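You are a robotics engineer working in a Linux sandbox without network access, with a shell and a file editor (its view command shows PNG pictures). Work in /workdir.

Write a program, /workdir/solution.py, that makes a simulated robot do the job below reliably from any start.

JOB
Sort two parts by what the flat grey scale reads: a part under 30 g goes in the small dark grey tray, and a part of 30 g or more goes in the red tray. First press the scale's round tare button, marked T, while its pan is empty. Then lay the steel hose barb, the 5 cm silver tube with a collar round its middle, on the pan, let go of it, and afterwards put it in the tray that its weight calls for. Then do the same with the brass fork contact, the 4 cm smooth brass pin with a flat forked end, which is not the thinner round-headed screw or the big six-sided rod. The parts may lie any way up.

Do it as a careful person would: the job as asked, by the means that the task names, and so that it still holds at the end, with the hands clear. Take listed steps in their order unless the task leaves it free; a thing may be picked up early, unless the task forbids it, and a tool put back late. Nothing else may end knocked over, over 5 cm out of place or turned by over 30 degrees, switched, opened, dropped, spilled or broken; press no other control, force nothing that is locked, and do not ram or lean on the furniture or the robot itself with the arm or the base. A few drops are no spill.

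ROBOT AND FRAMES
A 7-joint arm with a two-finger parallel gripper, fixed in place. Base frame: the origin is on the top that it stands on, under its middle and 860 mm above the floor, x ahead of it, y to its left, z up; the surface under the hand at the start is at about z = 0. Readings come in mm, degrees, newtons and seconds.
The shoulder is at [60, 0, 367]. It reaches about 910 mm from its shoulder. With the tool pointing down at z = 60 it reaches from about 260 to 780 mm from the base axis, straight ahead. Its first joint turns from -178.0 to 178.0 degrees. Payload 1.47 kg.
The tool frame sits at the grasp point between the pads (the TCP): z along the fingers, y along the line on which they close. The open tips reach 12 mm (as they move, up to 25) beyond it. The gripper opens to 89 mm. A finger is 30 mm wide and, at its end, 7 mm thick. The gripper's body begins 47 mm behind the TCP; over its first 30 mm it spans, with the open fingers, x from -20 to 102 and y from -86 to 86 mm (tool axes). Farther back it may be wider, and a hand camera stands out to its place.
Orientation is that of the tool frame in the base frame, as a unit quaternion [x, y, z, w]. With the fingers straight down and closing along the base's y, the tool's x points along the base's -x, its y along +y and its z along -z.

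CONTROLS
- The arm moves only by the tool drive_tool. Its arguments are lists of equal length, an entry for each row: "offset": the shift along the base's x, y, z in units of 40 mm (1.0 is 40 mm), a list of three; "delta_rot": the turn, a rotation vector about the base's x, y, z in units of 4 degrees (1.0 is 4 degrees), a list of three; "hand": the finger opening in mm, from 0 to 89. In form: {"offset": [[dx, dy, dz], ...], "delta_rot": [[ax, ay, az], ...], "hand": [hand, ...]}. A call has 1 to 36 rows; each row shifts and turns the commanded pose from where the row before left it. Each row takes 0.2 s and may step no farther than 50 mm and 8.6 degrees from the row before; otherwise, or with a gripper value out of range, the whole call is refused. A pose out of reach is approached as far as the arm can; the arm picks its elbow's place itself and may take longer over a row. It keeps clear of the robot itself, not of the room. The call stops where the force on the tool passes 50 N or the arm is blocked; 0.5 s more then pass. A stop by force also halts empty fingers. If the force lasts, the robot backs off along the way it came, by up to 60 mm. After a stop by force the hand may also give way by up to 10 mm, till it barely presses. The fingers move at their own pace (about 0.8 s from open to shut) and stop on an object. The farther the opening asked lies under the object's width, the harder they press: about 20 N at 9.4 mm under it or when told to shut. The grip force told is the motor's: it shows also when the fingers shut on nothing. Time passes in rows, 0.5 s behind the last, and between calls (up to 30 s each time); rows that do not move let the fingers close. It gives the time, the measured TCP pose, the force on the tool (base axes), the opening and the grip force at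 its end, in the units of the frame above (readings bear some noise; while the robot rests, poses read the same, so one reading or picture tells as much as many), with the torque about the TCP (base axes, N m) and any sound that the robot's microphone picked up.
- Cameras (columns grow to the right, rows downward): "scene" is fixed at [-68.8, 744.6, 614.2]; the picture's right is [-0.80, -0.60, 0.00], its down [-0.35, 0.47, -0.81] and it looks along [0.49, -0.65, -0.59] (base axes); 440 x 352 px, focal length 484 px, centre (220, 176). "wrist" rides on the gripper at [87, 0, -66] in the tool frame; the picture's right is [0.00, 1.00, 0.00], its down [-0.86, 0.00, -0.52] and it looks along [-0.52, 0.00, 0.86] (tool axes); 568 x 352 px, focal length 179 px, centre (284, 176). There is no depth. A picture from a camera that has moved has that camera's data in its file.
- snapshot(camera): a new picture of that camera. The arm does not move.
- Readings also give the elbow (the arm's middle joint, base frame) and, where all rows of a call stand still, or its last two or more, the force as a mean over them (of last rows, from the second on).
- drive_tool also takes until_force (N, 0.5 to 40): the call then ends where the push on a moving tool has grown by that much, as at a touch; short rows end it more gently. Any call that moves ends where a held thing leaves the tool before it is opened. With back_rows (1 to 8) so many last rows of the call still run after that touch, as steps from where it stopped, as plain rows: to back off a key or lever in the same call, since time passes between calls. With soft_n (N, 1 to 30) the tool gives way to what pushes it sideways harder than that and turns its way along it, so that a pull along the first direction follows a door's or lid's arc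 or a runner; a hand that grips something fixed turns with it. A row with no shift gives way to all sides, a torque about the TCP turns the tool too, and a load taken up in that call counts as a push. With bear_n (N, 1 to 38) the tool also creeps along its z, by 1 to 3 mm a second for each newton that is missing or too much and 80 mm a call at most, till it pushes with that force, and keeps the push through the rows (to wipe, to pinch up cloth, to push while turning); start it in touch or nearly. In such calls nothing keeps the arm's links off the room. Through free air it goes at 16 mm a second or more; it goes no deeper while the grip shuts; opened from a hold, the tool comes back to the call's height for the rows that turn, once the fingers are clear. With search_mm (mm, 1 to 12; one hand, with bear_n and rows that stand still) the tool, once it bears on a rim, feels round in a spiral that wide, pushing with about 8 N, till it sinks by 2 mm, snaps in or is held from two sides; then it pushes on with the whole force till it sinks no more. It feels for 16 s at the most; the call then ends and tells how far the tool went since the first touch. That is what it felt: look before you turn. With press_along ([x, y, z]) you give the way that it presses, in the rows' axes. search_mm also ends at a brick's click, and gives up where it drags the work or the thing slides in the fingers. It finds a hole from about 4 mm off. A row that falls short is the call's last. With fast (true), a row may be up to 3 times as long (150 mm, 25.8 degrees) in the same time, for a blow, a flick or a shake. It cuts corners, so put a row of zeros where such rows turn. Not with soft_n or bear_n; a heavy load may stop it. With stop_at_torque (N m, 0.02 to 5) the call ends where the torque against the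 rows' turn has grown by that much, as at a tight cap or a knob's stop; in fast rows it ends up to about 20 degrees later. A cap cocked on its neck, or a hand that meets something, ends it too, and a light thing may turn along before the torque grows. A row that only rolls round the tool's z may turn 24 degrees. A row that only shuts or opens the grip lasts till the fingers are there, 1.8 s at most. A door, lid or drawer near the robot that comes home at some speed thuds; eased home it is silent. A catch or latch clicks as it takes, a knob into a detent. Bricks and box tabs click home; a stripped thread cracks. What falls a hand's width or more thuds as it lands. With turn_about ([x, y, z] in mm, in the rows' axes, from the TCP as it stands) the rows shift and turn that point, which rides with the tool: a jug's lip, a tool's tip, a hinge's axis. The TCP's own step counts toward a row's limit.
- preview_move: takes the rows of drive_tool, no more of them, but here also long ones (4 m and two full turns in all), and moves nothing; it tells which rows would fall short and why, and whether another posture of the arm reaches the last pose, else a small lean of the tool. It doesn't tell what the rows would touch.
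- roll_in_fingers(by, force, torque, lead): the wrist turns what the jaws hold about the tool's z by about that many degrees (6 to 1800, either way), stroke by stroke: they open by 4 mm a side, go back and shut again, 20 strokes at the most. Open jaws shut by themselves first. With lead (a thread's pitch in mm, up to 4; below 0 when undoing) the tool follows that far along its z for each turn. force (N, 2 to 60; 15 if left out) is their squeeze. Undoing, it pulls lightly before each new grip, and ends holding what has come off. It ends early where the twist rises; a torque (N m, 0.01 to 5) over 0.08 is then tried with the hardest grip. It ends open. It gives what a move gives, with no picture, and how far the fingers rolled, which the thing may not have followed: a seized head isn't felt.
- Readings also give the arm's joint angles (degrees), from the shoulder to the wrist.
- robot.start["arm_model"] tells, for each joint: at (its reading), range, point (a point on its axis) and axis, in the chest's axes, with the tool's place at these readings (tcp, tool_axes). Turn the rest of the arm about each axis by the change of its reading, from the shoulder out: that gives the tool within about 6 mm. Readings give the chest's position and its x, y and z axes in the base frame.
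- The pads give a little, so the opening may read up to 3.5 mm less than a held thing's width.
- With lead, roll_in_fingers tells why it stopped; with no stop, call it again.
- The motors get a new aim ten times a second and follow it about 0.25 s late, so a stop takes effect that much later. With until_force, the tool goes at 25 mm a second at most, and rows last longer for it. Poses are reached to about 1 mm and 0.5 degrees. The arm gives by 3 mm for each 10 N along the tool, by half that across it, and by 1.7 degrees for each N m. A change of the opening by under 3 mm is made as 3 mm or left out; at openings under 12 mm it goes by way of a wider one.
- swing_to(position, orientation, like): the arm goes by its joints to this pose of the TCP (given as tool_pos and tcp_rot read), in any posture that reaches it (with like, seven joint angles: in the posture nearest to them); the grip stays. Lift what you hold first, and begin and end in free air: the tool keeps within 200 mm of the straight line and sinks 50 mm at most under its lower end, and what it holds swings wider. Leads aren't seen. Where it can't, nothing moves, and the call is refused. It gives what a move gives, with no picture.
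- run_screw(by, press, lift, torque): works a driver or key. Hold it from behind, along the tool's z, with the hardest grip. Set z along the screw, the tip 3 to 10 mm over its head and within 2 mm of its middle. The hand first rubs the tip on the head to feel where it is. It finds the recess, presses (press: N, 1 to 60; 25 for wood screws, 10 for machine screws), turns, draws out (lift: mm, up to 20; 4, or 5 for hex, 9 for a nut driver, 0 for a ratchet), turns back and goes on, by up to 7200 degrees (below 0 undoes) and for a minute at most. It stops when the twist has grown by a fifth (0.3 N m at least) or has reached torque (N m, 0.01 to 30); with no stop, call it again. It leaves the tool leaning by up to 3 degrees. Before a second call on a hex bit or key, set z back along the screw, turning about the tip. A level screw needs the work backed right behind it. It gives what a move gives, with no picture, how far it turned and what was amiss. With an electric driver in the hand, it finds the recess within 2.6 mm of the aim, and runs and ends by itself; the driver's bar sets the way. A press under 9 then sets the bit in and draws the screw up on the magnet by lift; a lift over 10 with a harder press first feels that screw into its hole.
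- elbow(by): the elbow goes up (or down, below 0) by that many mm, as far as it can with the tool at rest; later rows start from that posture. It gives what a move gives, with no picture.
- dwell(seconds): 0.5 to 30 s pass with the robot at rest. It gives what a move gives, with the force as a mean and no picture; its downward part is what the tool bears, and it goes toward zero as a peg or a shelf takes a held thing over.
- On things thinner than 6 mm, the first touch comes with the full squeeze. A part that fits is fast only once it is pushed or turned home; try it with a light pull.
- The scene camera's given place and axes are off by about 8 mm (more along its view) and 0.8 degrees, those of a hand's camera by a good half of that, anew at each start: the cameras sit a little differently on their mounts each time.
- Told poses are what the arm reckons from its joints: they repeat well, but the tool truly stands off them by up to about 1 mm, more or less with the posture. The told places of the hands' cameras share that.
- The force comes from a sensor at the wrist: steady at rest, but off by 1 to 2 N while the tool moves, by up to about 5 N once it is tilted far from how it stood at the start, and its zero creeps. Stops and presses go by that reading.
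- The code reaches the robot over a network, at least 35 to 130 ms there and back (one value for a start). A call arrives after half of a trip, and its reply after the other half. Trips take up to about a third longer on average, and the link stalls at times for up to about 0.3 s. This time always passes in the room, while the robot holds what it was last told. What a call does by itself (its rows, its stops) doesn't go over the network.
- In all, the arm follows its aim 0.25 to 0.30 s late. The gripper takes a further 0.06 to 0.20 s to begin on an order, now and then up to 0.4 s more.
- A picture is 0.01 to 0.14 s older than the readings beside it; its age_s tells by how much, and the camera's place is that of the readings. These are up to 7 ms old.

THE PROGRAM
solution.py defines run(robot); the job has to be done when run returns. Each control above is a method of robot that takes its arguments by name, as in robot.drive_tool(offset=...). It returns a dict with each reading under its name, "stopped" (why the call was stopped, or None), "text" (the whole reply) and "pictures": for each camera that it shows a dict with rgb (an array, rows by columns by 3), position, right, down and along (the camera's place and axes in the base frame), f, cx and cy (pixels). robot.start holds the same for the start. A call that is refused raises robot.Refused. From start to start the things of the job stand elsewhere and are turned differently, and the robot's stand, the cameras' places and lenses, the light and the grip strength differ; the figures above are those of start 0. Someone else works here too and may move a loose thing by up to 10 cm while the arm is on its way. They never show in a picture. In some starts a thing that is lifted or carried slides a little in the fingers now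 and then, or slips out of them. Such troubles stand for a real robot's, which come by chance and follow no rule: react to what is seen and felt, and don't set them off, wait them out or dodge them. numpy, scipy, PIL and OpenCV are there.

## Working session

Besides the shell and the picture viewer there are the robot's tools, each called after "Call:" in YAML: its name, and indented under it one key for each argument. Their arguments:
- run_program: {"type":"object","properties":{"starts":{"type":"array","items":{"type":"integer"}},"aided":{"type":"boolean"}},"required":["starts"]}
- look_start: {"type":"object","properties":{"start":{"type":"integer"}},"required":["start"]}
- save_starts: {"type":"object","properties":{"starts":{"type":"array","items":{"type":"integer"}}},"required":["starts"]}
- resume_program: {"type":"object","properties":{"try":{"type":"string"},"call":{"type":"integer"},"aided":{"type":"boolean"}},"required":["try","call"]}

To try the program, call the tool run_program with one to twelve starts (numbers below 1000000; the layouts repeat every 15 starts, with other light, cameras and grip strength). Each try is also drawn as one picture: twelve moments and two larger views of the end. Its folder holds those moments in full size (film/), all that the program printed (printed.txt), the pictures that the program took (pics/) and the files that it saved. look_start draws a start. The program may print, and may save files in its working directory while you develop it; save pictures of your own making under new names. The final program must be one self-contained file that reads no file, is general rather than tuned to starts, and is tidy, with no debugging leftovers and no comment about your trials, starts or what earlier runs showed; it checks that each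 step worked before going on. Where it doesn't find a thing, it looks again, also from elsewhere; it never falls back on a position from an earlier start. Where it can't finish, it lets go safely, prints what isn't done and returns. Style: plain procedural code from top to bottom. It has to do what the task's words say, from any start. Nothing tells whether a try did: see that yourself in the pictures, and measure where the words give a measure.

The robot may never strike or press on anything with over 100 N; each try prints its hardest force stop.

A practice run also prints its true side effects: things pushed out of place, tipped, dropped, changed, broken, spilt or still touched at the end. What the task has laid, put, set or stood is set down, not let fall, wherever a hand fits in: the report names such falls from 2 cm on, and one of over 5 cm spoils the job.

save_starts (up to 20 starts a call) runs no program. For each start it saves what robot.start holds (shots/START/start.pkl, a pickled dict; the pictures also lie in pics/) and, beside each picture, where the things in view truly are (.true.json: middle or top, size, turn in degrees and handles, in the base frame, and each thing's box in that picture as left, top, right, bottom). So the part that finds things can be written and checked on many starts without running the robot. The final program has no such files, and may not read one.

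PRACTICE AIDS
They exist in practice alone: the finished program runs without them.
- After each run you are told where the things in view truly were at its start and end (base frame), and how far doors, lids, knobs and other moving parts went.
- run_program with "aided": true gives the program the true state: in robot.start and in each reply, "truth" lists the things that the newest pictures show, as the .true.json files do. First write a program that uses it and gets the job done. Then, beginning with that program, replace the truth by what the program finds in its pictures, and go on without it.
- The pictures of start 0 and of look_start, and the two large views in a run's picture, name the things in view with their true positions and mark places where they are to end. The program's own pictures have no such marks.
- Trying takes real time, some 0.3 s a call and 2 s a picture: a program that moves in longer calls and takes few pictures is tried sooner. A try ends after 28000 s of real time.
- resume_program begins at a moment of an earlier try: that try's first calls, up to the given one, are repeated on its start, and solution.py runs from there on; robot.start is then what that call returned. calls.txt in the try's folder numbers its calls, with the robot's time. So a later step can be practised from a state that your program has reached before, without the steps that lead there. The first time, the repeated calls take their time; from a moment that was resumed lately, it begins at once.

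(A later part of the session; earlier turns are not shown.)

Call:
run_program:
  starts: [116,119,120,121,122,123]

```text
start 116: the program ran to its end; ended at 269 s after 192 calls; force stops 0; side effects: none; picture: runs/026_start116/film.png
truly, at the start (base frame, mm): parts scale tare button middle [310.0, 446.0, 19.0], slid to -0.0 (shut 0.0, open 2.0); steel hose barb middle [322.0, 251.0, 9.0], turned -135.0 degrees; parts scale pan top [423.0, 412.0, 18.0], turned -135.0 degrees; count tray top [468.0, 214.0, 4.0], turned -45.0 degrees; brass fork contact middle [587.0, 361.0, 6.0], turned -135.0 degrees; reject tray top [610.0, 183.0, 4.0], turned -136.0 degrees; power switch of the dryer middle [532.0, 97.0, 150.0], turned to 9.0 degrees (shut 9.0, open -9.0); heat dial of the dryer middle [427.0, 1.0, 155.0], turned to -90.0 degrees (shut -90.0, open 90.0); grey counting tray middle [468.0, 214.0, 9.0], turned -45.0 degrees; zero key of the tester middle [770.0, 228.0, 217.0], slid to -0.0 (shut 0.0, open 2.0); red tray for rejects middle [610.0, 183.0, 11.0], turned -136.0 degrees; drawer of the parts dryer middle [479.0, -6.0, 59.0], slid to 0.0 (shut 0.0, open 160.0); start key of the dryer middle [386.0, -54.0, 152.0], slid to -0.0 (shut 0.0, open 2.0); ram of the tester middle [810.0, 195.0, 238.0], slid to -0.0 (shut 0.0, open 76.0); parts dryer middle [540.0, -66.0, 103.0], turned -135.0 degrees; parts scale middle [410.0, 424.0, 9.0], turned -135.0 degrees
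truly, at the end (base frame, mm): parts scale tare button middle [310.0, 446.0, 19.0], slid to -0.0 (shut 0.0, open 2.0); steel hose barb middle [472.0, 210.0, 13.0], turned 38.0 degrees; parts scale pan top [423.0, 412.0, 18.0], turned -135.0 degrees; count tray top [468.0, 214.0, 4.0], turned -45.0 degrees; brass fork contact middle [622.0, 189.0, 11.0], turned -151.0 degrees; reject tray top [610.0, 183.0, 4.0], turned -136.0 degrees; power switch of the dryer middle [532.0, 97.0, 150.0], turned to 9.0 degrees (shut 9.0, open -9.0); grey counting tray middle [468.0, 214.0, 9.0], turned -45.0 degrees; parts scale middle [410.0, 424.0, 9.0], turned -135.0 degrees; heat dial of the dryer middle [427.0, 1.0, 155.0], turned to -90.0 degrees (shut -90.0, open 90.0); vice jaw middle [148.0, 347.0, 70.0], slid to 0.0 (shut 0.0, open 80.0); red tray for rejects middle [610.0, 183.0, 11.0], turned -136.0 degrees; start key of the dryer middle [386.0, -54.0, 152.0], slid to -0.0 (shut 0.0, open 2.0); zero key of the tester middle [770.0, 228.0, 217.0], slid to -0.0 (shut 0.0, open 2.0); threaded nickel sleeve middle [603.0, 148.0, 12.0], turned -116.0 degrees; drawer of the parts dryer middle [479.0, -6.0, 59.0], slid to 0.0 (shut 0.0, open 160.0)
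truly, parts that move: parts scale tare button slides from 0 (shut) to 2 (open) mm: -0 at the start, -0 to 1.4 on the way, -0 at the end; power switch of the dryer turns from 9 (shut) to -9 (open) degrees: 9 at the start, 9 to 9 on the way, 9 at the end; heat dial of the dryer turns from -90 (shut) to 90 (open) degrees: -90 at the start, -90 to -90 on the way, -90 at the end; zero key of the tester slides from 0 (shut) to 2 (open) mm: -0 at the start, -0 to -0 on the way, -0 at the end; drawer of the parts dryer slides from 0 (shut) to 160 (open) mm: 0 at the start, 0 to 0 on the way, 0 at the end; start key of the dryer slides from 0 (shut) to 2 (open) mm: -0 at the start, -0 to -0 on the way, -0 at the end; ram of the tester slides from 0 (shut) to 76 (open) mm: -0 at the start, -0 to -0 on the way, -0 at the end; vice jaw slides from 0 (shut) to 80 (open) mm: 0 at the start, 0 to 0 on the way, 0 at the end
Trying again: the hose barb slipped out of the fingers.
The hose barb weighs 25 g.
The hose barb lies in the grey tray.
Trying again: the fork contact slipped out of the fingers.
The fork contact weighs 36 g.
The fork contact lies in the red tray.
time 269.4 pictures 42

start 119: the program ran to its end; ended at 256 s after 179 calls; force stops 0; side effects: none; picture: runs/026_start119/film.png
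truly, at the start (base frame, mm): parts scale tare button middle [310.0, 517.0, 19.0], slid to -0.0 (shut 0.0, open 2.0); steel hose barb middle [322.0, 321.0, 9.0], turned -135.0 degrees; parts scale pan top [423.0, 482.0, 18.0], turned -135.0 degrees; count tray top [434.0, 198.0, 4.0], turned 56.0 degrees; brass fork contact middle [587.0, 431.0, 6.0], turned -135.0 degrees; reject tray top [545.0, 320.0, 4.0], turned 77.0 degrees; power switch of the dryer middle [532.0, 168.0, 150.0], turned to 9.0 degrees (shut 9.0, open -9.0); heat dial of the dryer middle [427.0, 72.0, 155.0], turned to -90.0 degrees (shut -90.0, open 90.0); grey counting tray middle [434.0, 198.0, 9.0], turned 56.0 degrees; vice jaw middle [148.0, 418.0, 70.0], slid to 0.0 (shut 0.0, open 80.0); parts scale middle [410.0, 495.0, 9.0], turned -135.0 degrees; threaded nickel sleeve middle [532.0, 354.0, 12.0], turned 97.0 degrees; red tray for rejects middle [545.0, 320.0, 11.0], turned 77.0 degrees; start key of the dryer middle [386.0, 17.0, 152.0], slid to -0.0 (shut 0.0, open 2.0); drawer of the parts dryer middle [479.0, 65.0, 59.0], slid to 0.0 (shut 0.0, open 160.0); vice screw bar middle [95.0, 470.0, 46.0], turned to 0.0 degrees (shut 0.0, open 200.0)
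truly, at the end (base frame, mm): parts scale tare button middle [310.0, 517.0, 19.0], slid to -0.0 (shut 0.0, open 2.0); steel hose barb middle [436.0, 200.0, 13.0], turned -165.0 degrees; parts scale pan top [423.0, 482.0, 18.0], turned -135.0 degrees; count tray top [434.0, 198.0, 4.0], turned 56.0 degrees; brass fork contact middle [542.0, 311.0, 10.0], turned -175.0 degrees; reject tray top [545.0, 320.0, 4.0], turned 77.0 degrees; power switch of the dryer middle [532.0, 168.0, 150.0], turned to 9.0 degrees (shut 9.0, open -9.0); heat dial of the dryer middle [427.0, 72.0, 155.0], turned to -90.0 degrees (shut -90.0, open 90.0); vice jaw middle [148.0, 418.0, 70.0], slid to 0.0 (shut 0.0, open 80.0); parts scale middle [410.0, 495.0, 9.0], turned -135.0 degrees; threaded nickel sleeve middle [532.0, 354.0, 12.0], turned 97.0 degrees; grey counting tray middle [434.0, 198.0, 9.0], turned 56.0 degrees; red tray for rejects middle [545.0, 320.0, 11.0], turned 77.0 degrees; start key of the dryer middle [386.0, 17.0, 152.0], slid to -0.0 (shut 0.0, open 2.0); vice screw bar middle [95.0, 470.0, 46.0], turned to 0.0 degrees (shut 0.0, open 200.0); drawer of the parts dryer middle [479.0, 65.0, 59.0], slid to 0.0 (shut 0.0, open 160.0)
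truly, parts that move: parts scale tare button slides from 0 (shut) to 2 (open) mm: -0 at the start, -0 to 1.3 on the way, -0 at the end; power switch of the dryer turns from 9 (shut) to -9 (open) degrees: 9 at the start, 9 to 9 on the way, 9 at the end; heat dial of the dryer turns from -90 (shut) to 90 (open) degrees: -90 at the start, -90 to -90 on the way, -90 at the end; vice jaw slides from 0 (shut) to 80 (open) mm: 0 at the start, 0 to 0 on the way, 0 at the end; start key of the dryer slides from 0 (shut) to 2 (open) mm: -0 at the start, -0 to -0 on the way, -0 at the end; drawer of the parts dryer slides from 0 (shut) to 160 (open) mm: 0 at the start, 0 to 0 on the way, 0 at the end; vice screw bar turns from 0 (shut) to 200 (open) degrees: 0 at the start, 0 to 0 on the way, 0 at the end; zero key of the tester slides from 0 (shut) to 2 (open) mm: -0 at the start, -0 to -0 on the way, -0 at the end
Trying again: the hose barb slipped out of the fingers.
The hose barb weighs 25 g.
The hose barb lies in the grey tray.
The fork contact weighs 36 g.
The fork contact lies in the red tray.
time 256.4 pictures 39

start 120: the program ran to its end; ended at 246 s after 172 calls; force stops 0; side effects: none; picture: runs/026_start120/film.png
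truly, at the start (base frame, mm): parts scale tare button middle [310.0, 446.0, 19.0], slid to -0.0 (shut 0.0, open 2.0); steel hose barb middle [322.0, 251.0, 9.0], turned -135.0 degrees; parts scale pan top [423.0, 412.0, 18.0], turned -135.0 degrees; count tray top [384.0, 67.0, 4.0], turned -98.0 degrees; brass fork contact middle [587.0, 361.0, 6.0], turned -135.0 degrees; reject tray top [561.0, 249.0, 4.0], turned 123.0 degrees; heat dial of the dryer middle [427.0, 1.0, 155.0], turned to -90.0 degrees (shut -90.0, open 90.0); start key of the dryer middle [386.0, -54.0, 152.0], slid to -0.0 (shut 0.0, open 2.0); power switch of the dryer middle [532.0, 97.0, 150.0], turned to 9.0 degrees (shut 9.0, open -9.0); parts dryer middle [540.0, -66.0, 103.0], turned -135.0 degrees; drawer of the parts dryer middle [479.0, -6.0, 59.0], slid to 0.0 (shut 0.0, open 160.0); grey counting tray middle [384.0, 67.0, 9.0], turned -98.0 degrees; lever of the compression tester middle [819.0, 110.0, 335.0], turned to -0.0 degrees (shut 0.0, open 110.0); threaded nickel sleeve middle [528.0, 263.0, 12.0], turned 143.0 degrees; red tray for rejects middle [561.0, 249.0, 11.0], turned 123.0 degrees; parts dryer plug middle [840.0, -62.0, 170.0], turned -135.0 degrees
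truly, at the end (base frame, mm): parts scale tare button middle [310.0, 446.0, 19.0], slid to -0.0 (shut 0.0, open 2.0); steel hose barb middle [385.0, 73.0, 13.0], turned -39.0 degrees; parts scale pan top [423.0, 412.0, 18.0], turned -135.0 degrees; count tray top [384.0, 67.0, 4.0], turned -98.0 degrees; brass fork contact middle [571.0, 241.0, 10.0], turned -142.0 degrees; reject tray top [561.0, 249.0, 4.0], turned 123.0 degrees; power switch of the dryer middle [532.0, 97.0, 150.0], turned to 9.0 degrees (shut 9.0, open -9.0); parts scale middle [410.0, 424.0, 9.0], turned -135.0 degrees; threaded nickel sleeve middle [528.0, 263.0, 12.0], turned 143.0 degrees; heat dial of the dryer middle [427.0, 1.0, 155.0], turned to -90.0 degrees (shut -90.0, open 90.0); vice jaw middle [148.0, 347.0, 70.0], slid to 0.0 (shut 0.0, open 80.0); red tray for rejects middle [561.0, 249.0, 11.0], turned 123.0 degrees; grey counting tray middle [384.0, 67.0, 9.0], turned -98.0 degrees; start key of the dryer middle [386.0, -54.0, 152.0], slid to -0.0 (shut 0.0, open 2.0); drawer of the parts dryer middle [479.0, -6.0, 59.0], slid to 0.0 (shut 0.0, open 160.0); vice screw bar middle [95.0, 400.0, 46.0], turned to 0.0 degrees (shut 0.0, open 200.0)
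truly, parts that move: parts scale tare button slides from 0 (shut) to 2 (open) mm: -0 at the start, -0 to 1.4 on the way, -0 at the end; heat dial of the dryer turns from -90 (shut) to 90 (open) degrees: -90 at the start, -90 to -90 on the way, -90 at the end; start key of the dryer slides from 0 (shut) to 2 (open) mm: -0 at the start, -0 to -0 on the way, -0 at the end; power switch of the dryer turns from 9 (shut) to -9 (open) degrees: 9 at the start, 9 to 9 on the way, 9 at the end; drawer of the parts dryer slides from 0 (shut) to 160 (open) mm: 0 at the start, 0 to 0 on the way, 0 at the end; lever of the compression tester turns from 0 (shut) to 110 (open) degrees: -0 at the start, -0 to -0 on the way, -0 at the end; ram of the tester slides from 0 (shut) to 76 (open) mm: -0 at the start, -0 to -0 on the way, -0 at the end; vice jaw slides from 0 (shut) to 80 (open) mm: 0 at the start, 0 to 0 on the way, 0 at the end
The hose barb weighs 25 g.
The hose barb lies in the grey tray.
The fork contact weighs 36 g.
The fork contact lies in the red tray.
time 246.0 pictures 38

start 121: the program ran to its end; ended at 268 s after 181 calls; force stops 0; side effects: none; picture: runs/026_start121/film.png
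truly, at the start (base frame, mm): parts scale tare button middle [310.0, 446.0, 19.0], slid to -0.0 (shut 0.0, open 2.0); steel hose barb middle [322.0, 251.0, 9.0], turned -135.0 degrees; parts scale pan top [423.0, 412.0, 18.0], turned -135.0 degrees; count tray top [358.0, 132.0, 4.0], turned -37.0 degrees; brass fork contact middle [587.0, 361.0, 6.0], turned -135.0 degrees; reject tray top [638.0, 141.0, 4.0], turned -38.0 degrees; power switch of the dryer middle [532.0, 97.0, 150.0], turned to 9.0 degrees (shut 9.0, open -9.0); heat dial of the dryer middle [427.0, 1.0, 155.0], turned to -90.0 degrees (shut -90.0, open 90.0); zero key of the tester middle [770.0, 228.0, 217.0], slid to -0.0 (shut 0.0, open 2.0); grey counting tray middle [358.0, 132.0, 9.0], turned -37.0 degrees; parts scale middle [410.0, 424.0, 9.0], turned -135.0 degrees; red tray for rejects middle [638.0, 141.0, 11.0], turned -38.0 degrees; drawer of the parts dryer middle [479.0, -6.0, 59.0], slid to 0.0 (shut 0.0, open 160.0); ram of the tester middle [810.0, 195.0, 238.0], slid to -0.0 (shut 0.0, open 76.0); threaded nickel sleeve middle [674.0, 138.0, 12.0], turned -18.0 degrees; pen middle [684.0, 342.0, 5.0], turned -131.0 degrees
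truly, at the end (base frame, mm): parts scale tare button middle [310.0, 446.0, 19.0], slid to -0.0 (shut 0.0, open 2.0); steel hose barb middle [358.0, 133.0, 13.0], turned -40.0 degrees; parts scale pan top [423.0, 412.0, 18.0], turned -135.0 degrees; count tray top [359.0, 132.0, 4.0], turned -37.0 degrees; brass fork contact middle [632.0, 134.0, 10.0], turned -126.0 degrees; reject tray top [638.0, 141.0, 4.0], turned -38.0 degrees; power switch of the dryer middle [532.0, 97.0, 150.0], turned to 9.0 degrees (shut 9.0, open -9.0); heat dial of the dryer middle [427.0, 1.0, 155.0], turned to -90.0 degrees (shut -90.0, open 90.0); parts scale middle [410.0, 424.0, 9.0], turned -135.0 degrees; grey counting tray middle [359.0, 132.0, 9.0], turned -37.0 degrees; vice jaw middle [148.0, 347.0, 70.0], slid to 0.0 (shut 0.0, open 80.0); start key of the dryer middle [386.0, -54.0, 152.0], slid to -0.0 (shut 0.0, open 2.0); drawer of the parts dryer middle [479.0, -6.0, 59.0], slid to 0.0 (shut 0.0, open 160.0); red tray for rejects middle [638.0, 141.0, 11.0], turned -38.0 degrees; pen middle [684.0, 342.0, 5.0], turned -131.0 degrees; ram of the tester middle [810.0, 195.0, 238.0], slid to -0.0 (shut 0.0, open 76.0)
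truly, parts that move: parts scale tare button slides from 0 (shut) to 2 (open) mm: -0 at the start, -0 to 1.4 on the way, -0 at the end; power switch of the dryer turns from 9 (shut) to -9 (open) degrees: 9 at the start, 9 to 9 on the way, 9 at the end; heat dial of the dryer turns from -90 (shut) to 90 (open) degrees: -90 at the start, -90 to -90 on the way, -90 at the end; zero key of the tester slides from 0 (shut) to 2 (open) mm: -0 at the start, -0 to -0 on the way, -0 at the end; drawer of the parts dryer slides from 0 (shut) to 160 (open) mm: 0 at the start, 0 to 0 on the way, 0 at the end; ram of the tester slides from 0 (shut) to 76 (open) mm: -0 at the start, -0 to -0 on the way, -0 at the end; lever of the compression tester turns from 0 (shut) to 110 (open) degrees: -0 at the start, -0 to -0 on the way, -0 at the end; vice jaw slides from 0 (shut) to 80 (open) mm: 0 at the start, 0 to 0 on the way, 0 at the end
The hose barb weighs 25 g.
The hose barb lies in the grey tray.
Trying again: the fork contact slipped out of the fingers.
The fork contact weighs 36 g.
The fork contact lies in the red tray.
time 267.5 pictures 39

start 122: the program ran to its end; ended at 242 s after 174 calls; force stops 0; side effects: none; picture: runs/026_start122/film.png
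truly, at the start (base frame, mm): parts scale tare button middle [310.0, 446.0, 19.0], slid to -0.0 (shut 0.0, open 2.0); steel hose barb middle [322.0, 251.0, 9.0], turned -135.0 degrees; parts scale pan top [423.0, 412.0, 18.0], turned -135.0 degrees; count tray top [309.0, 91.0, 4.0], turned 133.0 degrees; brass fork contact middle [587.0, 361.0, 6.0], turned -135.0 degrees; reject tray top [501.0, 252.0, 4.0], turned -54.0 degrees; vice jaw middle [148.0, 347.0, 70.0], slid to 0.0 (shut 0.0, open 80.0); vice screw bar middle [95.0, 400.0, 46.0], turned to 0.0 degrees (shut 0.0, open 200.0); parts scale middle [410.0, 424.0, 9.0], turned -135.0 degrees; grey counting tray middle [309.0, 91.0, 9.0], turned 133.0 degrees
truly, at the end (base frame, mm): parts scale tare button middle [310.0, 446.0, 19.0], slid to -0.0 (shut 0.0, open 2.0); steel hose barb middle [311.0, 88.0, 13.0], turned -49.0 degrees; parts scale pan top [423.0, 412.0, 18.0], turned -135.0 degrees; count tray top [309.0, 91.0, 4.0], turned 133.0 degrees; brass fork contact middle [501.0, 237.0, 10.0], turned -165.0 degrees; reject tray top [501.0, 252.0, 4.0], turned -54.0 degrees; power switch of the dryer middle [532.0, 97.0, 150.0], turned to 9.0 degrees (shut 9.0, open -9.0); parts scale middle [410.0, 424.0, 9.0], turned -135.0 degrees; red tray for rejects middle [501.0, 252.0, 11.0], turned -54.0 degrees; vice jaw middle [148.0, 347.0, 70.0], slid to 0.0 (shut 0.0, open 80.0); threaded nickel sleeve middle [534.0, 240.0, 12.0], turned -34.0 degrees; heat dial of the dryer middle [427.0, 1.0, 155.0], turned to -90.0 degrees (shut -90.0, open 90.0); grey counting tray middle [309.0, 91.0, 9.0], turned 133.0 degrees; vice screw bar middle [95.0, 400.0, 46.0], turned to 0.0 degrees (shut 0.0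, open 200.0); start key of the dryer middle [386.0, -54.0, 152.0], slid to -0.0 (shut 0.0, open 2.0); drawer of the parts dryer middle [479.0, -6.0, 59.0], slid to 0.0 (shut 0.0, open 160.0)
truly, parts that move: parts scale tare button slides from 0 (shut) to 2 (open) mm: -0 at the start, -0 to 1.4 on the way, -0 at the end; vice jaw slides from 0 (shut) to 80 (open) mm: 0 at the start, 0 to 0 on the way, 0 at the end; vice screw bar turns from 0 (shut) to 200 (open) degrees: 0 at the start, 0 to 0 on the way, 0 at the end; heat dial of the dryer turns from -90 (shut) to 90 (open) degrees: -90 at the start, -90 to -90 on the way, -90 at the end; power switch of the dryer turns from 9 (shut) to -9 (open) degrees: 9 at the start, 9 to 9 on the way, 9 at the end; start key of the dryer slides from 0 (shut) to 2 (open) mm: -0 at the start, -0 to -0 on the way, -0 at the end; drawer of the parts dryer slides from 0 (shut) to 160 (open) mm: 0 at the start, 0 to 0 on the way, 0 at the end; zero key of the tester slides from 0 (shut) to 2 (open) mm: -0 at the start, -0 to -0 on the way, -0 at the end
The hose barb weighs 25 g.
The hose barb lies in the grey tray.
The fork contact weighs 36 g.
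Trying again: the red tray doesn't show where it was.
The fork contact lies in the red tray.
time 242.2 pictures 39

start 123: the program ran to its end; ended at 264 s after 192 calls; force stops 0; side effects: none; picture: runs/026_start123/film.png
truly, at the start (base frame, mm): parts scale tare button middle [346.0, 482.0, 19.0], slid to -0.0 (shut 0.0, open 2.0); steel hose barb middle [357.0, 286.0, 9.0], turned -135.0 degrees; parts scale pan top [458.0, 447.0, 18.0], turned -135.0 degrees; count tray top [618.0, 205.0, 4.0], turned 135.0 degrees; brass fork contact middle [622.0, 396.0, 6.0], turned -135.0 degrees; reject tray top [429.0, 197.0, 4.0], turned -24.0 degrees; vice jaw middle [183.0, 382.0, 70.0], slid to 0.0 (shut 0.0, open 80.0); vice screw bar middle [131.0, 435.0, 46.0], turned to 0.0 degrees (shut 0.0, open 200.0); red tray for rejects middle [429.0, 197.0, 11.0], turned -24.0 degrees; threaded nickel sleeve middle [465.0, 203.0, 12.0], turned -4.0 degrees; parts scale middle [445.0, 460.0, 9.0], turned -135.0 degrees; heat dial of the dryer middle [462.0, 37.0, 155.0], turned to -90.0 degrees (shut -90.0, open 90.0); start key of the dryer middle [422.0, -19.0, 152.0], slid to -0.0 (shut 0.0, open 2.0); power switch of the dryer middle [567.0, 133.0, 150.0], turned to 9.0 degrees (shut 9.0, open -9.0); drawer of the parts dryer middle [515.0, 30.0, 59.0], slid to 0.0 (shut 0.0, open 160.0)
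truly, at the end (base frame, mm): parts scale tare button middle [346.0, 482.0, 19.0], slid to -0.0 (shut 0.0, open 2.0); steel hose barb middle [613.0, 208.0, 13.0], turned -107.0 degrees; parts scale pan top [458.0, 447.0, 18.0], turned -135.0 degrees; count tray top [618.0, 205.0, 4.0], turned 135.0 degrees; brass fork contact middle [417.0, 200.0, 11.0], turned -25.0 degrees; reject tray top [429.0, 197.0, 4.0], turned -24.0 degrees; power switch of the dryer middle [567.0, 133.0, 150.0], turned to 9.0 degrees (shut 9.0, open -9.0); vice jaw middle [183.0, 382.0, 70.0], slid to 0.0 (shut 0.0, open 80.0); red tray for rejects middle [429.0, 197.0, 11.0], turned -24.0 degrees; threaded nickel sleeve middle [465.0, 203.0, 12.0], turned -4.0 degrees; parts scale middle [445.0, 460.0, 9.0], turned -135.0 degrees; heat dial of the dryer middle [462.0, 37.0, 155.0], turned to -90.0 degrees (shut -90.0, open 90.0); vice screw bar middle [131.0, 435.0, 46.0], turned to 0.0 degrees (shut 0.0, open 200.0); start key of the dryer middle [422.0, -19.0, 152.0], slid to -0.0 (shut 0.0, open 2.0); grey counting tray middle [618.0, 205.0, 9.0], turned 135.0 degrees; drawer of the parts dryer middle [515.0, 30.0, 59.0], slid to 0.0 (shut 0.0, open 160.0)
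truly, parts that move: parts scale tare button slides from 0 (shut) to 2 (open) mm: -0 at the start, -0 to 1.4 on the way, -0 at the end; vice jaw slides from 0 (shut) to 80 (open) mm: 0 at the start, 0 to 0 on the way, 0 at the end; vice screw bar turns from 0 (shut) to 200 (open) degrees: 0 at the start, 0 to 0 on the way, 0 at the end; heat dial of the dryer turns from -90 (shut) to 90 (open) degrees: -90 at the start, -90 to -90 on the way, -90 at the end; start key of the dryer slides from 0 (shut) to 2 (open) mm: -0 at the start, -0 to -0 on the way, -0 at the end; power switch of the dryer turns from 9 (shut) to -9 (open) degrees: 9 at the start, 9 to 9 on the way, 9 at the end; drawer of the parts dryer slides from 0 (shut) to 160 (open) mm: 0 at the start, 0 to 0 on the way, 0 at the end; lever of the compression tester turns from 0 (shut) to 110 (open) degrees: -0 at the start, -0 to -0 on the way, -0 at the end
The hose barb weighs 25 g.
The hose barb lies in the grey tray.
Trying again: the fork contact doesn't show where it was.
The fork contact weighs 36 g.
Trying again: the fork contact slipped out of the fingers.
The fork contact lies in the red tray.
time 264.4 pictures 42
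```

```bash
cd /workdir; cat my/build.sh; wc -l my/p1.py my/p2.py; cat my/p1.py
```

```text
cd /workdir/my; cat p1.py p2.py > sol.py
if [ "$1" = final ]; then cp sol.py ../solution.py; else cat sol.py dev.py $1 > ../solution.py; fi
python3 -c "import ast;ast.parse(open('/workdir/solution.py').read())"; wc -l sol.py
  460 my/p1.py
  483 my/p2.py
  943 total
"""Tare the scale, weigh two small parts on it and lay each in the tray that its weight calls for."""
import cv2
import numpy as np
from scipy import ndimage, optimize
from scipy.spatial import cKDTree
from scipy.spatial.transform import Rotation

# Lengths are in mm, angles in degrees. A thing's yaw is the heading of its length.
LIMIT_GRAMS = 30
BOXES = {"scale": (220, 170, 18), "grey tray": (90, 70, 18), "red tray": (110, 85, 22)}
PARTS = {"hose barb": (51, 13, 18), "fork contact": (40, 11, 12)}
FLOORS = {"bench": 0, "scale": 18, "grey tray": 4, "red tray": 4}
# Places on the scale, whose yaw points away from its display.
PAN, DISPLAY, BUTTON = (18, 0), (-86, 0), (-86, -55)
# How the metals' colours differ from the grey of the scale.
TINTS = {"hose barb": (-0.05, -0.28), "fork contact": (0.45, 0.36)}
# The display's type: the digits and the unit, drawn in cells of 1.22 mm.
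GLYPHS = """
...++++... ....++.... ...++++... ...+++.... ......++.. ..+++++++. ....+++... .++++++++. ...++++... ...++++... ..........
..#####+.. ..+###+... ..######.. .+#####+.. .....###+. .+######+. ..+#####.. +########. .+######.. .+#####+.. ..........
.+##++##+. .+####+... .###++##+. .###++##+. ....+###.. .+#++++++. .+##++##+. .++++++##. .##+++##+. .###++##+. ..........
.##+..+#+. .#+.##+... .##+..+##. +##...+##. ...+#+##+. .+#+...... .+#+...+.. ......##+. .##+..+##. +##...+##. ..++++.+++
.##...+##. ....##+... ......+##. ......+#+. ...##.##+. .##+.++... .##+...... .....+#+.. .##+..+##. +##...+##. .+#######+
+##...+##. ....##+... ......##+. ....++##.. ..+#+.##+. .#######+. .##++##+.. .....##... .+##++##+. +##+..+##. .##+..+##+
+##...+##. ....##+... ....+###.. ...+###... .+#+..##+. .###++###. .#######+. ....+#+... ..+####+.. .###++###. .##+...##+
+##...+##. ....##+... ...+###... ...+++##+. .##...##+. .++...+##+ .##+..+##. ...+##.... .+#+.+##+. .+####+##. +##....##+
.##...+##. ....##+... ..+##+.... ......+##. +#++++##++ .......##+ .##+...##+ ...+#+.... +##...+##. ...++.+##. +##....##+
.##+..+##. ....##+... .+##+..... +++...+##. +######### .++....##+ .##+...##+ ...##+.... +##...+##. ..+...+#+. .##+...##+
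.+##..##+. ....##+... .###+++++. +##+..+##. .+++++##++ .##+..+##. .+##..+##. ..+##..... +##+..+##. .##+.+##+. .##+..+##+
..#####+.. .########+ +########. .+######+. ......##+. .+######+. ..######+. ..+##..... .+######+. .+#####+.. .+####+##+
...++++... .+++++++++ .++++++++. ..+###++.. ......++.. ..++##++.. ...+###+.. ..+++..... ..+###++.. ..++#++... ..++++.##+
"""
# The score that two sightings of a thing have to reach on average.
SURE = {"scale": 0.42, "grey tray": 0.42, "red tray": 0.42, "hose barb": 0.57, "fork contact": 0.48}
CAMERA = np.array([87, 0, -66])
# The hand and wrist as balls: the middle in the tool's axes, and the radius.
HAND = np.array([(x, side * y, z, radius) for side in (-1, 1) for x, y, z, radius in (
    (0, 13, 8, 18), (0, 24, -20, 22), (0, 38, -48, 22), (0, 44, -74, 28), (0, 14, -76, 30), (40, 16, -76, 28),
    (76, 18, -75, 28), (0, 26, -115, 42), (0, 8, -165, 48), (0, 8, -220, 50), (0, 8, -275, 55), (0, 8, -330, 60))])
# This far above the bench a held part passes over the trays and hasn't far to fall; the tool is then at about LOW_Z.
LIFT, LOW_Z = 41, 68

state = {}
things = {}


# Geometry

def heading(degrees):
    return np.stack([np.cos(np.radians(degrees)), np.sin(np.radians(degrees))], -1)


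def bearing(xy):
    return np.degrees(np.arctan2(xy[1], xy[0]))


def wrap(degrees, period=360):
    return (degrees + period / 2) % period - period / 2


def ramp(value, zero, one):
    return np.clip((value - zero) / (one - zero), 0, 1)


def spot_on(thing, offset):
    return thing["xy"] + np.asarray(offset) @ heading(thing["yaw"] + np.array([0, 90]))


def outside(points, xy, yaw, size):
    """How far points lie outside a rectangle; below zero inside it."""
    return (np.abs((points - xy) @ heading(yaw + np.array([0, 90])).T) - np.array(size[:2]) / 2).max(-1)


def outside_box(points, name):
    return outside(points, things[name]["xy"], things[name]["yaw"], BOXES[name])


def make_grid(xy, half_x, half_y, cell, yaw=0.0):
    steps = [cell * np.arange(-round(half / cell), round(half / cell) + 1) for half in (half_x, half_y)]
    return spot_on({"xy": np.asarray(xy), "yaw": yaw}, np.stack(np.meshgrid(*steps), -1))


def at_height(xy, z):
    return np.concatenate([xy, np.full(np.shape(xy)[:-1] + (1,), float(z))], -1)


def tip_reach(opening):
    return 24.9 - 0.0027 * (opening - 20.0) ** 2


# Pictures

def camera_pose(view, mount=None):
    mount = state["mount"] if mount is None else mount
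    turn = Rotation.from_rotvec(mount[3:], degrees=True).as_matrix()
    return view["place"] + view["axes"] @ mount[:3], view["axes"] @ turn


def project(view, points):
    place, axes = camera_pose(view)
    local = (points - place) @ axes
    return np.clip(view["f"] * local[..., :2] / np.maximum(local[..., 2:], 1e-3) + view["centre"], -9999, 9999)


def on_plane(view, pixels, z, mount=None):
    place, axes = camera_pose(view, mount)
    flat = (pixels - view["centre"]) / view["f"]
    rays = np.concatenate([flat, np.ones_like(flat[..., :1])], -1) @ axes.T
    return place[:2] + rays[..., :2] * (z - place[2]) / rays[..., 2:]


def covered(view, corners):
    """The pixels that a convex body with these corners covers."""
    mask = np.zeros(view["rgb"].shape[:2], np.uint8)
    return cv2.fillConvexPoly(mask, cv2.convexHull(np.round(project(view, corners)).astype(np.int32)), 1) > 0


def make_view(picture, position, axes, opening, holding):
    """A wrist picture with its camera's data and the mask of what the hand leaves in sight."""
    view = {"rgb": np.asarray(picture["rgb"], np.float32), "place": np.asarray(picture["position"], float),
            "axes": np.column_stack([picture["right"], picture["down"], picture["along"]]),
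            "f": picture["f"], "centre": np.array([picture["cx"], picture["cy"]]) - 0.5}
    half, tip = opening / 2, tip_reach(opening)
    slabs = [(38, [(-70, -46), (70, -46), (-70, -60), (70, -60)])]
    if holding:
        slabs.append((32, [(-half, tip), (half, tip), (-half, tip - 18), (half, tip - 18)]))
    for side in (-1, 1):
        slabs.append((16, np.array([(half - 1, tip + 1), (half + 8, tip + 1), (half + 14, -12), (half - 1, -40)]) * (side, 1)))
        slabs.append((19, np.array([(half, tip - 34), (half + 18, tip - 34), (half * 0.6 + 62, -46), (5, -46)]) * (side, 1)))
    hand = [covered(view, np.array([(x, y, z) for y, z in outline for x in (-deep, deep)]) @ axes.T + position)
            for deep, outline in slabs]
    view["shown"] = ~ndimage.maximum_filter(np.any(hand, 0), 7)
    return view


def top_view(view, grid, z, shown=True):
    """The picture laid onto a level grid at height z, and which cells it shows."""
    pixels = project(view, at_height(grid, z)).astype(np.float32)
    seen = cv2.remap((view["shown"] & shown).astype(np.uint8), pixels, None, cv2.INTER_NEAREST) > 0
    return cv2.remap(view["rgb"], pixels, None, cv2.INTER_LINEAR, borderMode=cv2.BORDER_REPLICATE), seen


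def lightness(rgb):
    return np.log(rgb + 6).mean(-1)


def tint(rgb):
    """Warmth (red over blue) and greenness (green over both), which shadows hardly change."""
    r, g, b = np.moveaxis(np.log(rgb + 6), -1, 0)
    return np.stack([r - b, 4 * (2 * g - r - b)], -1)


def is_wood(rgb):
    colour = tint(rgb)
    return (colour[..., 0] > 0.35) & (np.abs(colour[..., 1] + 0.1) < 0.8)


def calibrate(views, centre):
    """Find how the camera sits on its mount, so that the bench's grain agrees between views."""
    grid = make_grid(centre, 420, 420, 2)
    maps = []
    for view in views:
        rgb, seen = top_view(view, grid, 0)
        light = lightness(rgb)
        grain = np.clip(cv2.GaussianBlur(light, (0, 0), 0.8) - cv2.GaussianBlur(light, (0, 0), 4), -0.04, 0.04)
        good = seen & is_wood(cv2.blur(rgb, (3, 3)))
        maps.append((grain * good, cv2.blur(good.astype(np.float32), (33, 33)) > 0.97))
    pairs = []
    for i, j in zip(*np.triu_indices(len(views), 1)):
        first, second = [], []
        for row, col in np.argwhere((maps[i][1] & maps[j][1])[32:-32:12, 32:-32:12]) * 12 + 32:
            match = cv2.matchTemplate(maps[j][0][row - 28:row + 29, col - 28:col + 29],
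                                      maps[i][0][row - 16:row + 17, col - 16:col + 17], cv2.TM_CCOEFF_NORMED)
            r, c = np.unravel_index(match.argmax(), match.shape)
            if match[r, c] > 0.45 and 0 < r < 24 and 0 < c < 24:
                shift = [k - 12 + (a - b) / (2 * (a + b - 2 * m) - 1e-9)
                         for k, (a, m, b) in ((c, match[r, c - 1:c + 2]), (r, match[r - 1:r + 2, c]))]
                first.append([*grid[row, col], 0])
                second.append([*(grid[row, col] + 2 * np.array(shift)), 0])
        if first:
            pairs.append((views[i], project(views[i], np.array(first)), views[j], project(views[j], np.array(second))))

    def gaps(mount):
        apart = [(on_plane(a, p, 0, mount) - on_plane(b, q, 0, mount)).ravel() for a, p, b, q in pairs]
        return np.concatenate(apart + [mount / (5, 5, 5, 0.5, 0.5, 0.5)])

    for soft in (4, 1):
        state["mount"] = optimize.least_squares(gaps, state["mount"], loss="cauchy", f_scale=soft).x


def edge_points(view, neighbours):
    """The edges that a view shows, placed in space by their shift in views taken beside it."""
    def mean(image):
        return cv2.blur(image, (7, 7))

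    own, *others = [cv2.GaussianBlur(lightness(v["rgb"]), (0, 0), 0.8) - 4.5 for v in [view] + neighbours]
    size, shown = own.shape[::-1], view["shown"].astype(np.float32)
    own_mean = mean(own)
    own_spread = mean(own * own) - own_mean ** 2
    corners = np.array([[100, 50], [400, 50], [400, 200], [100, 200]], np.float32)
    top = view["place"][2]
    levels = top - 1 / np.linspace(1 / (top + 150), 1 / 130, 80)
    scores = np.zeros((len(levels),) + own.shape, np.float32)
    for score, z in zip(scores, levels):
        spots = at_height(on_plane(view, corners, z), z)
        for neighbour, other in zip(neighbours, others):
            warp = cv2.getPerspectiveTransform(project(neighbour, spots).astype(np.float32), corners)
            moved = cv2.warpPerspective(other, warp, size)
            moved_mean = mean(moved)
            spread = np.abs(own_spread * (mean(moved * moved) - moved_mean ** 2))
            both = mean(shown * cv2.warpPerspective(shown, warp, size)) > 0.99
            score += both * (mean(own * moved) - own_mean * moved_mean) / (np.sqrt(spread) + 1e-4) / len(neighbours)
    best = scores.argmax(0)
    rival = np.where(np.abs(np.arange(len(levels))[:, None, None] - best) > 4, scores, 0).max(0)
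    slope = np.hypot(*np.gradient(own))
    good = (scores.max(0) > np.maximum(0.88, rival + 0.06)) & (slope > 0.6 * ndimage.maximum_filter(slope, 7))
    rows, cols = np.nonzero(good & (best < len(levels) - 1))
    z = levels[best[rows, cols]]
    return np.column_stack([on_plane(view, np.column_stack([cols, rows]), z[:, None]), z])


def map_obstacles(points, views):
    """Map columns under all raised points, less those through which other views see the bench.

    Where no view shows the air above a point, the thing may be taller and wider than it seems.
    """
    def count(masks, points):
        return sum(ndimage.map_coordinates(mask.astype(float), project(view, points).T[::-1], order=0)
                   for view, mask in zip(views, masks))

    points = points[(points[:, 2] > 40) & (np.hypot(points[:, 0], points[:, 1]) < 1000)]
    points = points[outside_box(points[:, :2], "scale") > 10]
    points = points[count([ndimage.minimum_filter(is_wood(view["rgb"]) & view["shown"], 5) for view in views], points) < 2]
    points = points[cKDTree(points).query(points, 30)[0][:, -1] < 25]
    cells = np.round(points[:, :2] / 8).astype(int) + 128
    heights, topless = np.zeros((2, 256, 256))
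    np.maximum.at(heights, tuple(cells.T), points[:, 2])
    topless[tuple(cells[count([view["shown"] for view in views], points + (0, 0, 50)) == 0].T)] = 1
    heights[ndimage.binary_dilation(topless, iterations=2)] = 440
    columns = np.argwhere(heights[..., None] > np.arange(0, 440, 8)) - (128, 128, 0)
    state.update(heights=ndimage.maximum_filter(heights, 3), obstacles=cKDTree(8.0 * np.vstack([columns, (0, 0, 0)])))


def is_hidden(camera, spots):
    """Whether a mapped obstacle stands between the camera and spots on the bench."""
    hidden = False
    for share in np.linspace(0.06, 0.9, 28):
        cells = np.clip(np.round((spots + share * (camera[..., :2] - spots)) / 8).astype(int) + 128, 0, 255)
        hidden = hidden | (state["heights"][cells[..., 0], cells[..., 1]] > share * camera[..., 2])
    return hidden


def map_clutter(views):
    """Map the broad patches, other than the scale and trays, where no survey has shown bare bench."""
    grid = make_grid((0, 0), 1000, 1000, 2)
    bare = [is_wood(cv2.blur(rgb, (2, 2))) & seen for rgb, seen in (top_view(view, grid, 0) for view in views)]
    bare = np.any(bare + [outside_box(grid, name) < 10 for name in BOXES], 0) & (np.linalg.norm(grid, axis=-1) > 235)
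    broad = ndimage.distance_transform_edt(~ndimage.binary_opening(bare, iterations=3)) > 8
    state["clutter"] &= ndimage.distance_transform_edt(~broad) < 9


def is_cluttered(spots):
    return ndimage.map_coordinates(state["clutter"], np.moveaxis(spots / 2 + 500, -1, 0)[::-1], order=0, mode="nearest")


# Finding things

def best_rectangle(signs, seen, grid, size, rim, yaws):
    """The rectangle with the most signs all along its inside and the fewest in a rim round it."""
    cell = np.linalg.norm(grid[0, 1] - grid[0, 0])
    reach = round((np.hypot(*size[:2]) / 2 + rim) / cell)
    local, centres = make_grid((0, 0), reach * cell, reach * cell, cell), grid[reach:-reach, reach:-reach]
    layers = [(signs * seen).astype(np.float32), seen.astype(np.float32)]
    best = {"score": -9}
    for yaw in yaws:
        out = outside(local, 0, yaw, size)
        inner = ramp(out, cell / 2, -cell / 2) * ramp(out, -3 * rim, -2 * rim)
        outer = ramp(out, -cell / 2, cell / 2) * ramp(out, rim + cell / 2, rim - cell / 2)
        ends = [inner * ramp(side * local @ heading(yaw), 0.1 * size[0], 0.3 * size[0]) for side in (-1, 1)]
        (around, around_seen), *insides = [
            [cv2.matchTemplate(layer, (mask / mask.sum()).astype(np.float32), cv2.TM_CCORR) for layer in layers]
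            for mask in [outer, inner] + ends * (size[0] < 60)]
        insides = [total / np.maximum(share, 0.75) for total, share in insides]
        score = (insides[0] + np.min(insides, 0)) / 2 - (around + 0.02) / (around_seen + 0.02)
        row, col = np.unravel_index(score.argmax(), score.shape)
        if score[row, col] > best["score"]:
            best = {"score": score[row, col], "xy": centres[row, col], "yaw": yaw}
    return best


def search(views, signs_of, size, rim, near, span):
    """Fit a rectangle within span of a place, first roughly and then finely."""
    found, yaws = {"xy": near}, np.arange(0, 180, 10)
    for cell, span in ((rim / 3, span), (rim / 6, 0.7 * rim)):
        half = span + np.hypot(*size[:2]) / 2 + rim
        grid = make_grid(found["xy"], half, half, cell)
        signs, seen = np.array([signs_of(view, grid) for view in views]).swapaxes(0, 1)
        mean = (signs * seen).sum(0) / np.maximum(seen.sum(0), min(len(views), 2))
        found = best_rectangle(mean, seen.max(0), grid, size, rim, yaws)
        yaws = found["yaw"] + np.arange(-8, 9)
    return found


def box_signs(view, grid, name):
    """Cells that have the box's colour both at its foot and at its top, and the cells in sight."""
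    layers = []
    for z in (0, BOXES[name][2]):
        rgb, seen = top_view(view, grid, z)
        warmth, green = np.moveaxis(tint(rgb) - state["grey"], -1, 0)
        if name == "red tray":
            signs = ramp(green, -0.8, -2.2) * ramp(warmth, 0.1, 0.4)
        else:
            signs = ramp(warmth, 0.35, 0.1) * ramp(np.abs(green), 1.3, 0.9) * ramp(warmth, -0.5, -0.3)
        if name == "grey tray":
            signs *= ramp(lightness(rgb) - state["light"], 0.55, 0.25) * (outside_box(grid, "scale") > 0)
        layers.append((signs, seen))
    return np.min(layers, 0)


def find_box(views, name, near, span):
    found = search(views, lambda view, grid: box_signs(view, grid, name), BOXES[name], 10, near, span)
    if name == "scale":
        # Glare can bleach the green display, so the known direction stands unless the other end is clearly greener.
        known, green = things.get(name, found)["yaw"], []
        found["yaw"] = known + wrap(found["yaw"] - known, 180)
        for turn in (0, 180):
            patch = make_grid(spot_on(dict(found, yaw=found["yaw"] + turn), DISPLAY), 9, 26, 2, found["yaw"])
            shots = [top_view(view, patch, FLOORS[name]) for view in views]
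            green.append(max(np.median((tint(rgb) - state["grey"])[..., 1] * seen) for rgb, seen in shots))
        found["yaw"] += 180 * (green[1] > green[0] + 0.25)
    return dict(found, posture="flat")


def box_corners(name, grow, heights):
    flat = spot_on(things[name], np.array([(1, 1), (1, -1), (-1, -1), (-1, 1)]) * (np.array(BOXES[name][:2]) / 2 + grow))
    return np.concatenate([at_height(flat, z) for z in heights])


def floor_pixels(view, floor):
    """The pixels that show the bare bench, the scale's top or the inside of a tray."""
    if floor == "bench":
        pixels = np.moveaxis(np.indices(view["shown"].shape)[::-1], 0, -1)
        boxes = [covered(view, box_corners(name, 3, (0, size[2]))) for name, size in BOXES.items()]
        return ~np.any(boxes + [is_cluttered(on_plane(view, pixels, z)) for z in (-3, 14)], 0)
    return np.all([covered(view, box_corners(floor, -8 if floor == "scale" else -4, [z])) for z in (FLOORS[floor] + 4, BOXES[floor][2])], 0)


def part_signs(view, grid, name, floor, z):
    """Cells at height z whose colour lies toward the part's metal from that of the floor round them.

    Steel is only a little pinker than the grey tray, so there its streaks of light count as well.
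    """
    def around(values):
        return cv2.blur(values.astype(np.float32), (round(70 / cell),) * 2) + 1e-4

    cell = np.linalg.norm(grid[0, 1] - grid[0, 0])
    rgb, seen = top_view(view, grid, z, floor_pixels(view, floor))
    if floor == "bench":
        seen &= ~is_hidden(view["place"], grid)
    if not seen.any():
        return np.zeros((2,) + seen.shape)
    rgb = cv2.GaussianBlur(rgb, (0, 0), 1.0 / cell)
    colour, light = tint(rgb) - state["grey"], lightness(rgb) - state["light"]
    if floor == "bench":
        plain = seen & (colour[..., 0] > 0.22) & (np.abs(colour[..., 1] + 0.2) < 0.7)
    else:
        plain = seen & (np.linalg.norm(colour - np.median(colour[seen], 0), axis=-1) < 0.8)
    ground = around(colour * plain[..., None]) / around(plain)[..., None]
    toward = TINTS[name] - ground
    signs = ramp(((colour - ground) * toward).sum(-1) / np.maximum((toward ** 2).sum(-1), 0.05), 0.15, 0.65)
    foreign = np.linalg.norm(colour - TINTS[name], axis=-1)
    signs *= ramp(foreign, 1.3, 0.9)
    streak = round(7 / cell)
    signs = np.where(light > around(light * plain) / around(plain) + 0.25, ndimage.grey_closing(signs, streak), signs)
    if floor == "bench":
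        signs *= ~ndimage.maximum_filter(seen & ~plain & (foreign > 1.5), round(10 / cell)) * ramp(light, -1.5, -1.1)
    if (name, floor) == ("hose barb", "grey tray"):
        streaks = (ndimage.grey_closing(light, streak) - ndimage.grey_opening(light, streak)) * ndimage.minimum_filter(seen, streak)
        pinker = cv2.blur((ground - colour)[..., 1], (streak // 2 + 1,) * 2)
        signs = ramp(pinker + 0.07 * ramp(ndimage.grey_closing(streaks, streak), 0.1, 0.3), 0.05, 0.13)
    for spot in state["ruled out"]:
        signs *= np.linalg.norm(grid - spot, axis=-1) > 30
    return signs, seen * ramp(around(plain) / around(seen), 0.35, 0.6)


def leaning_signs(view, grid, name):
    """The signs of a part over all floors together, at the height of the boxes' edges."""
    signs, seen = np.array([part_signs(view, grid, name, floor, 19) for floor in FLOORS]).swapaxes(0, 1)
    return (signs * (seen > 0)).max(0), seen.max(0)


def fit_on_floors(views, name, near, span, size, height):
    """For each floor within span of a place, the best fit of a part's outline at this height above it."""
    finds = []
    for floor, level in FLOORS.items():
        centre, reach = near, span
        if floor != "bench":
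            if outside_box(near, floor) > span:
                continue
            if span > BOXES[floor][0] / 2:
                centre, reach = things[floor]["xy"], BOXES[floor][0] / 2
        found = search(views, lambda view, grid: part_signs(view, grid, name, floor, level + height), size, 6, centre, reach)
        finds.append(dict(found, floor=floor))
    return finds


def find_part(views, name, near, span, may_stand=False):
    """The best fit of a part that lies flat, leans on the edge of a box or, failing these, stands on end.

    A leaning part looks shorter and shows nothing where it crosses the edge, which its score allows for.
    """
    size = length, _, thickness = PARTS[name]
    finds = [dict(found, posture="flat") for found in fit_on_floors(views, name, near, span, size, thickness / 2 - 1)]
    found = search(views, lambda view, grid: leaning_signs(view, grid, name), size, 6, near, span)
    ends = spot_on(found, [(-0.4 * length, 0), (0.4 * length, 0)])
    if any(outside_box(ends, box).min() < -3 < 3 < outside_box(ends, box).max() for box in BOXES):
        finds.append(dict(found, floor="bench", posture="leaning", score=found["score"] + 0.1))
    if may_stand and max(found["score"] for found in finds) < SURE[name]:
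        tops = fit_on_floors(views, name, near, span, (size[1] + 1,) * 2, length - 6)
        finds += [dict(found, posture="standing") for found in tops]
    return max(finds, key=lambda found: found["score"])


def find(views, name, near, span, posture=None):
    return find_box(views, name, near, span) if name in BOXES else find_part(views, name, near, span, posture == "standing")


def read_display(view):
    """The whole grams that the display shows, or None where it can't be made out."""
    scale = things["scale"]
    rgb, seen = top_view(view, make_grid(spot_on(scale, DISPLAY), 36, 17, 0.61, scale["yaw"] - 90), FLOORS["scale"])
    light = lightness(rgb[::-1])
    ink = cv2.morphologyEx(light, cv2.MORPH_BLACKHAT, np.ones((13, 13)))
    *digits, unit = np.array([[[".+#".index(mark) for mark in word] for word in line.split()]
                              for line in GLYPHS.strip().splitlines()], np.float32).swapaxes(0, 1)
    scores = []
    for grams in range(100):
        text = np.hstack([digits[grams // 10] * (grams >= 10), digits[grams % 10], np.zeros_like(unit)[:, :5], unit])
        text = cv2.GaussianBlur(cv2.resize(text, None, fx=2, fy=2), (0, 0), 0.8)
        scores.append(cv2.matchTemplate(ink, text, cv2.TM_CCOEFF_NORMED).max())
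    return int(np.argmax(scores)) if seen[10:-10, 10:-10].all() and max(scores) > 0.78 else None


def free_room(view, name, floor, centre):
    """A function that tells how far points on a floor lie from walls and from other things."""
    grid = make_grid(centre, 90, 90, 1)
    rgb, seen = top_view(view, grid, FLOORS[floor] + 5)
    free = np.ones_like(seen)
    for other, thing in things.items():
        out = outside(grid, thing["xy"], thing["yaw"], {**BOXES, **PARTS}[other])
        if other == name:
            seen &= (out > 4) | (state["held"] == name)
        else:
            free &= out < -3 if other == floor else out > 0
    colour = tint(cv2.blur(rgb, (3, 3)))
    if (free & seen).any():
        odd = seen & (np.linalg.norm(colour - np.median(colour[free & seen], 0), axis=-1) > 1.1)
        free &= ~ndimage.binary_opening(odd, iterations=2)
    room = ndimage.distance_transform_edt(free) - ndimage.distance_transform_edt(~free)
    return lambda points: ndimage.map_coordinates(room, (points - grid[0, 0]).T[::-1], order=1, mode="nearest")
```

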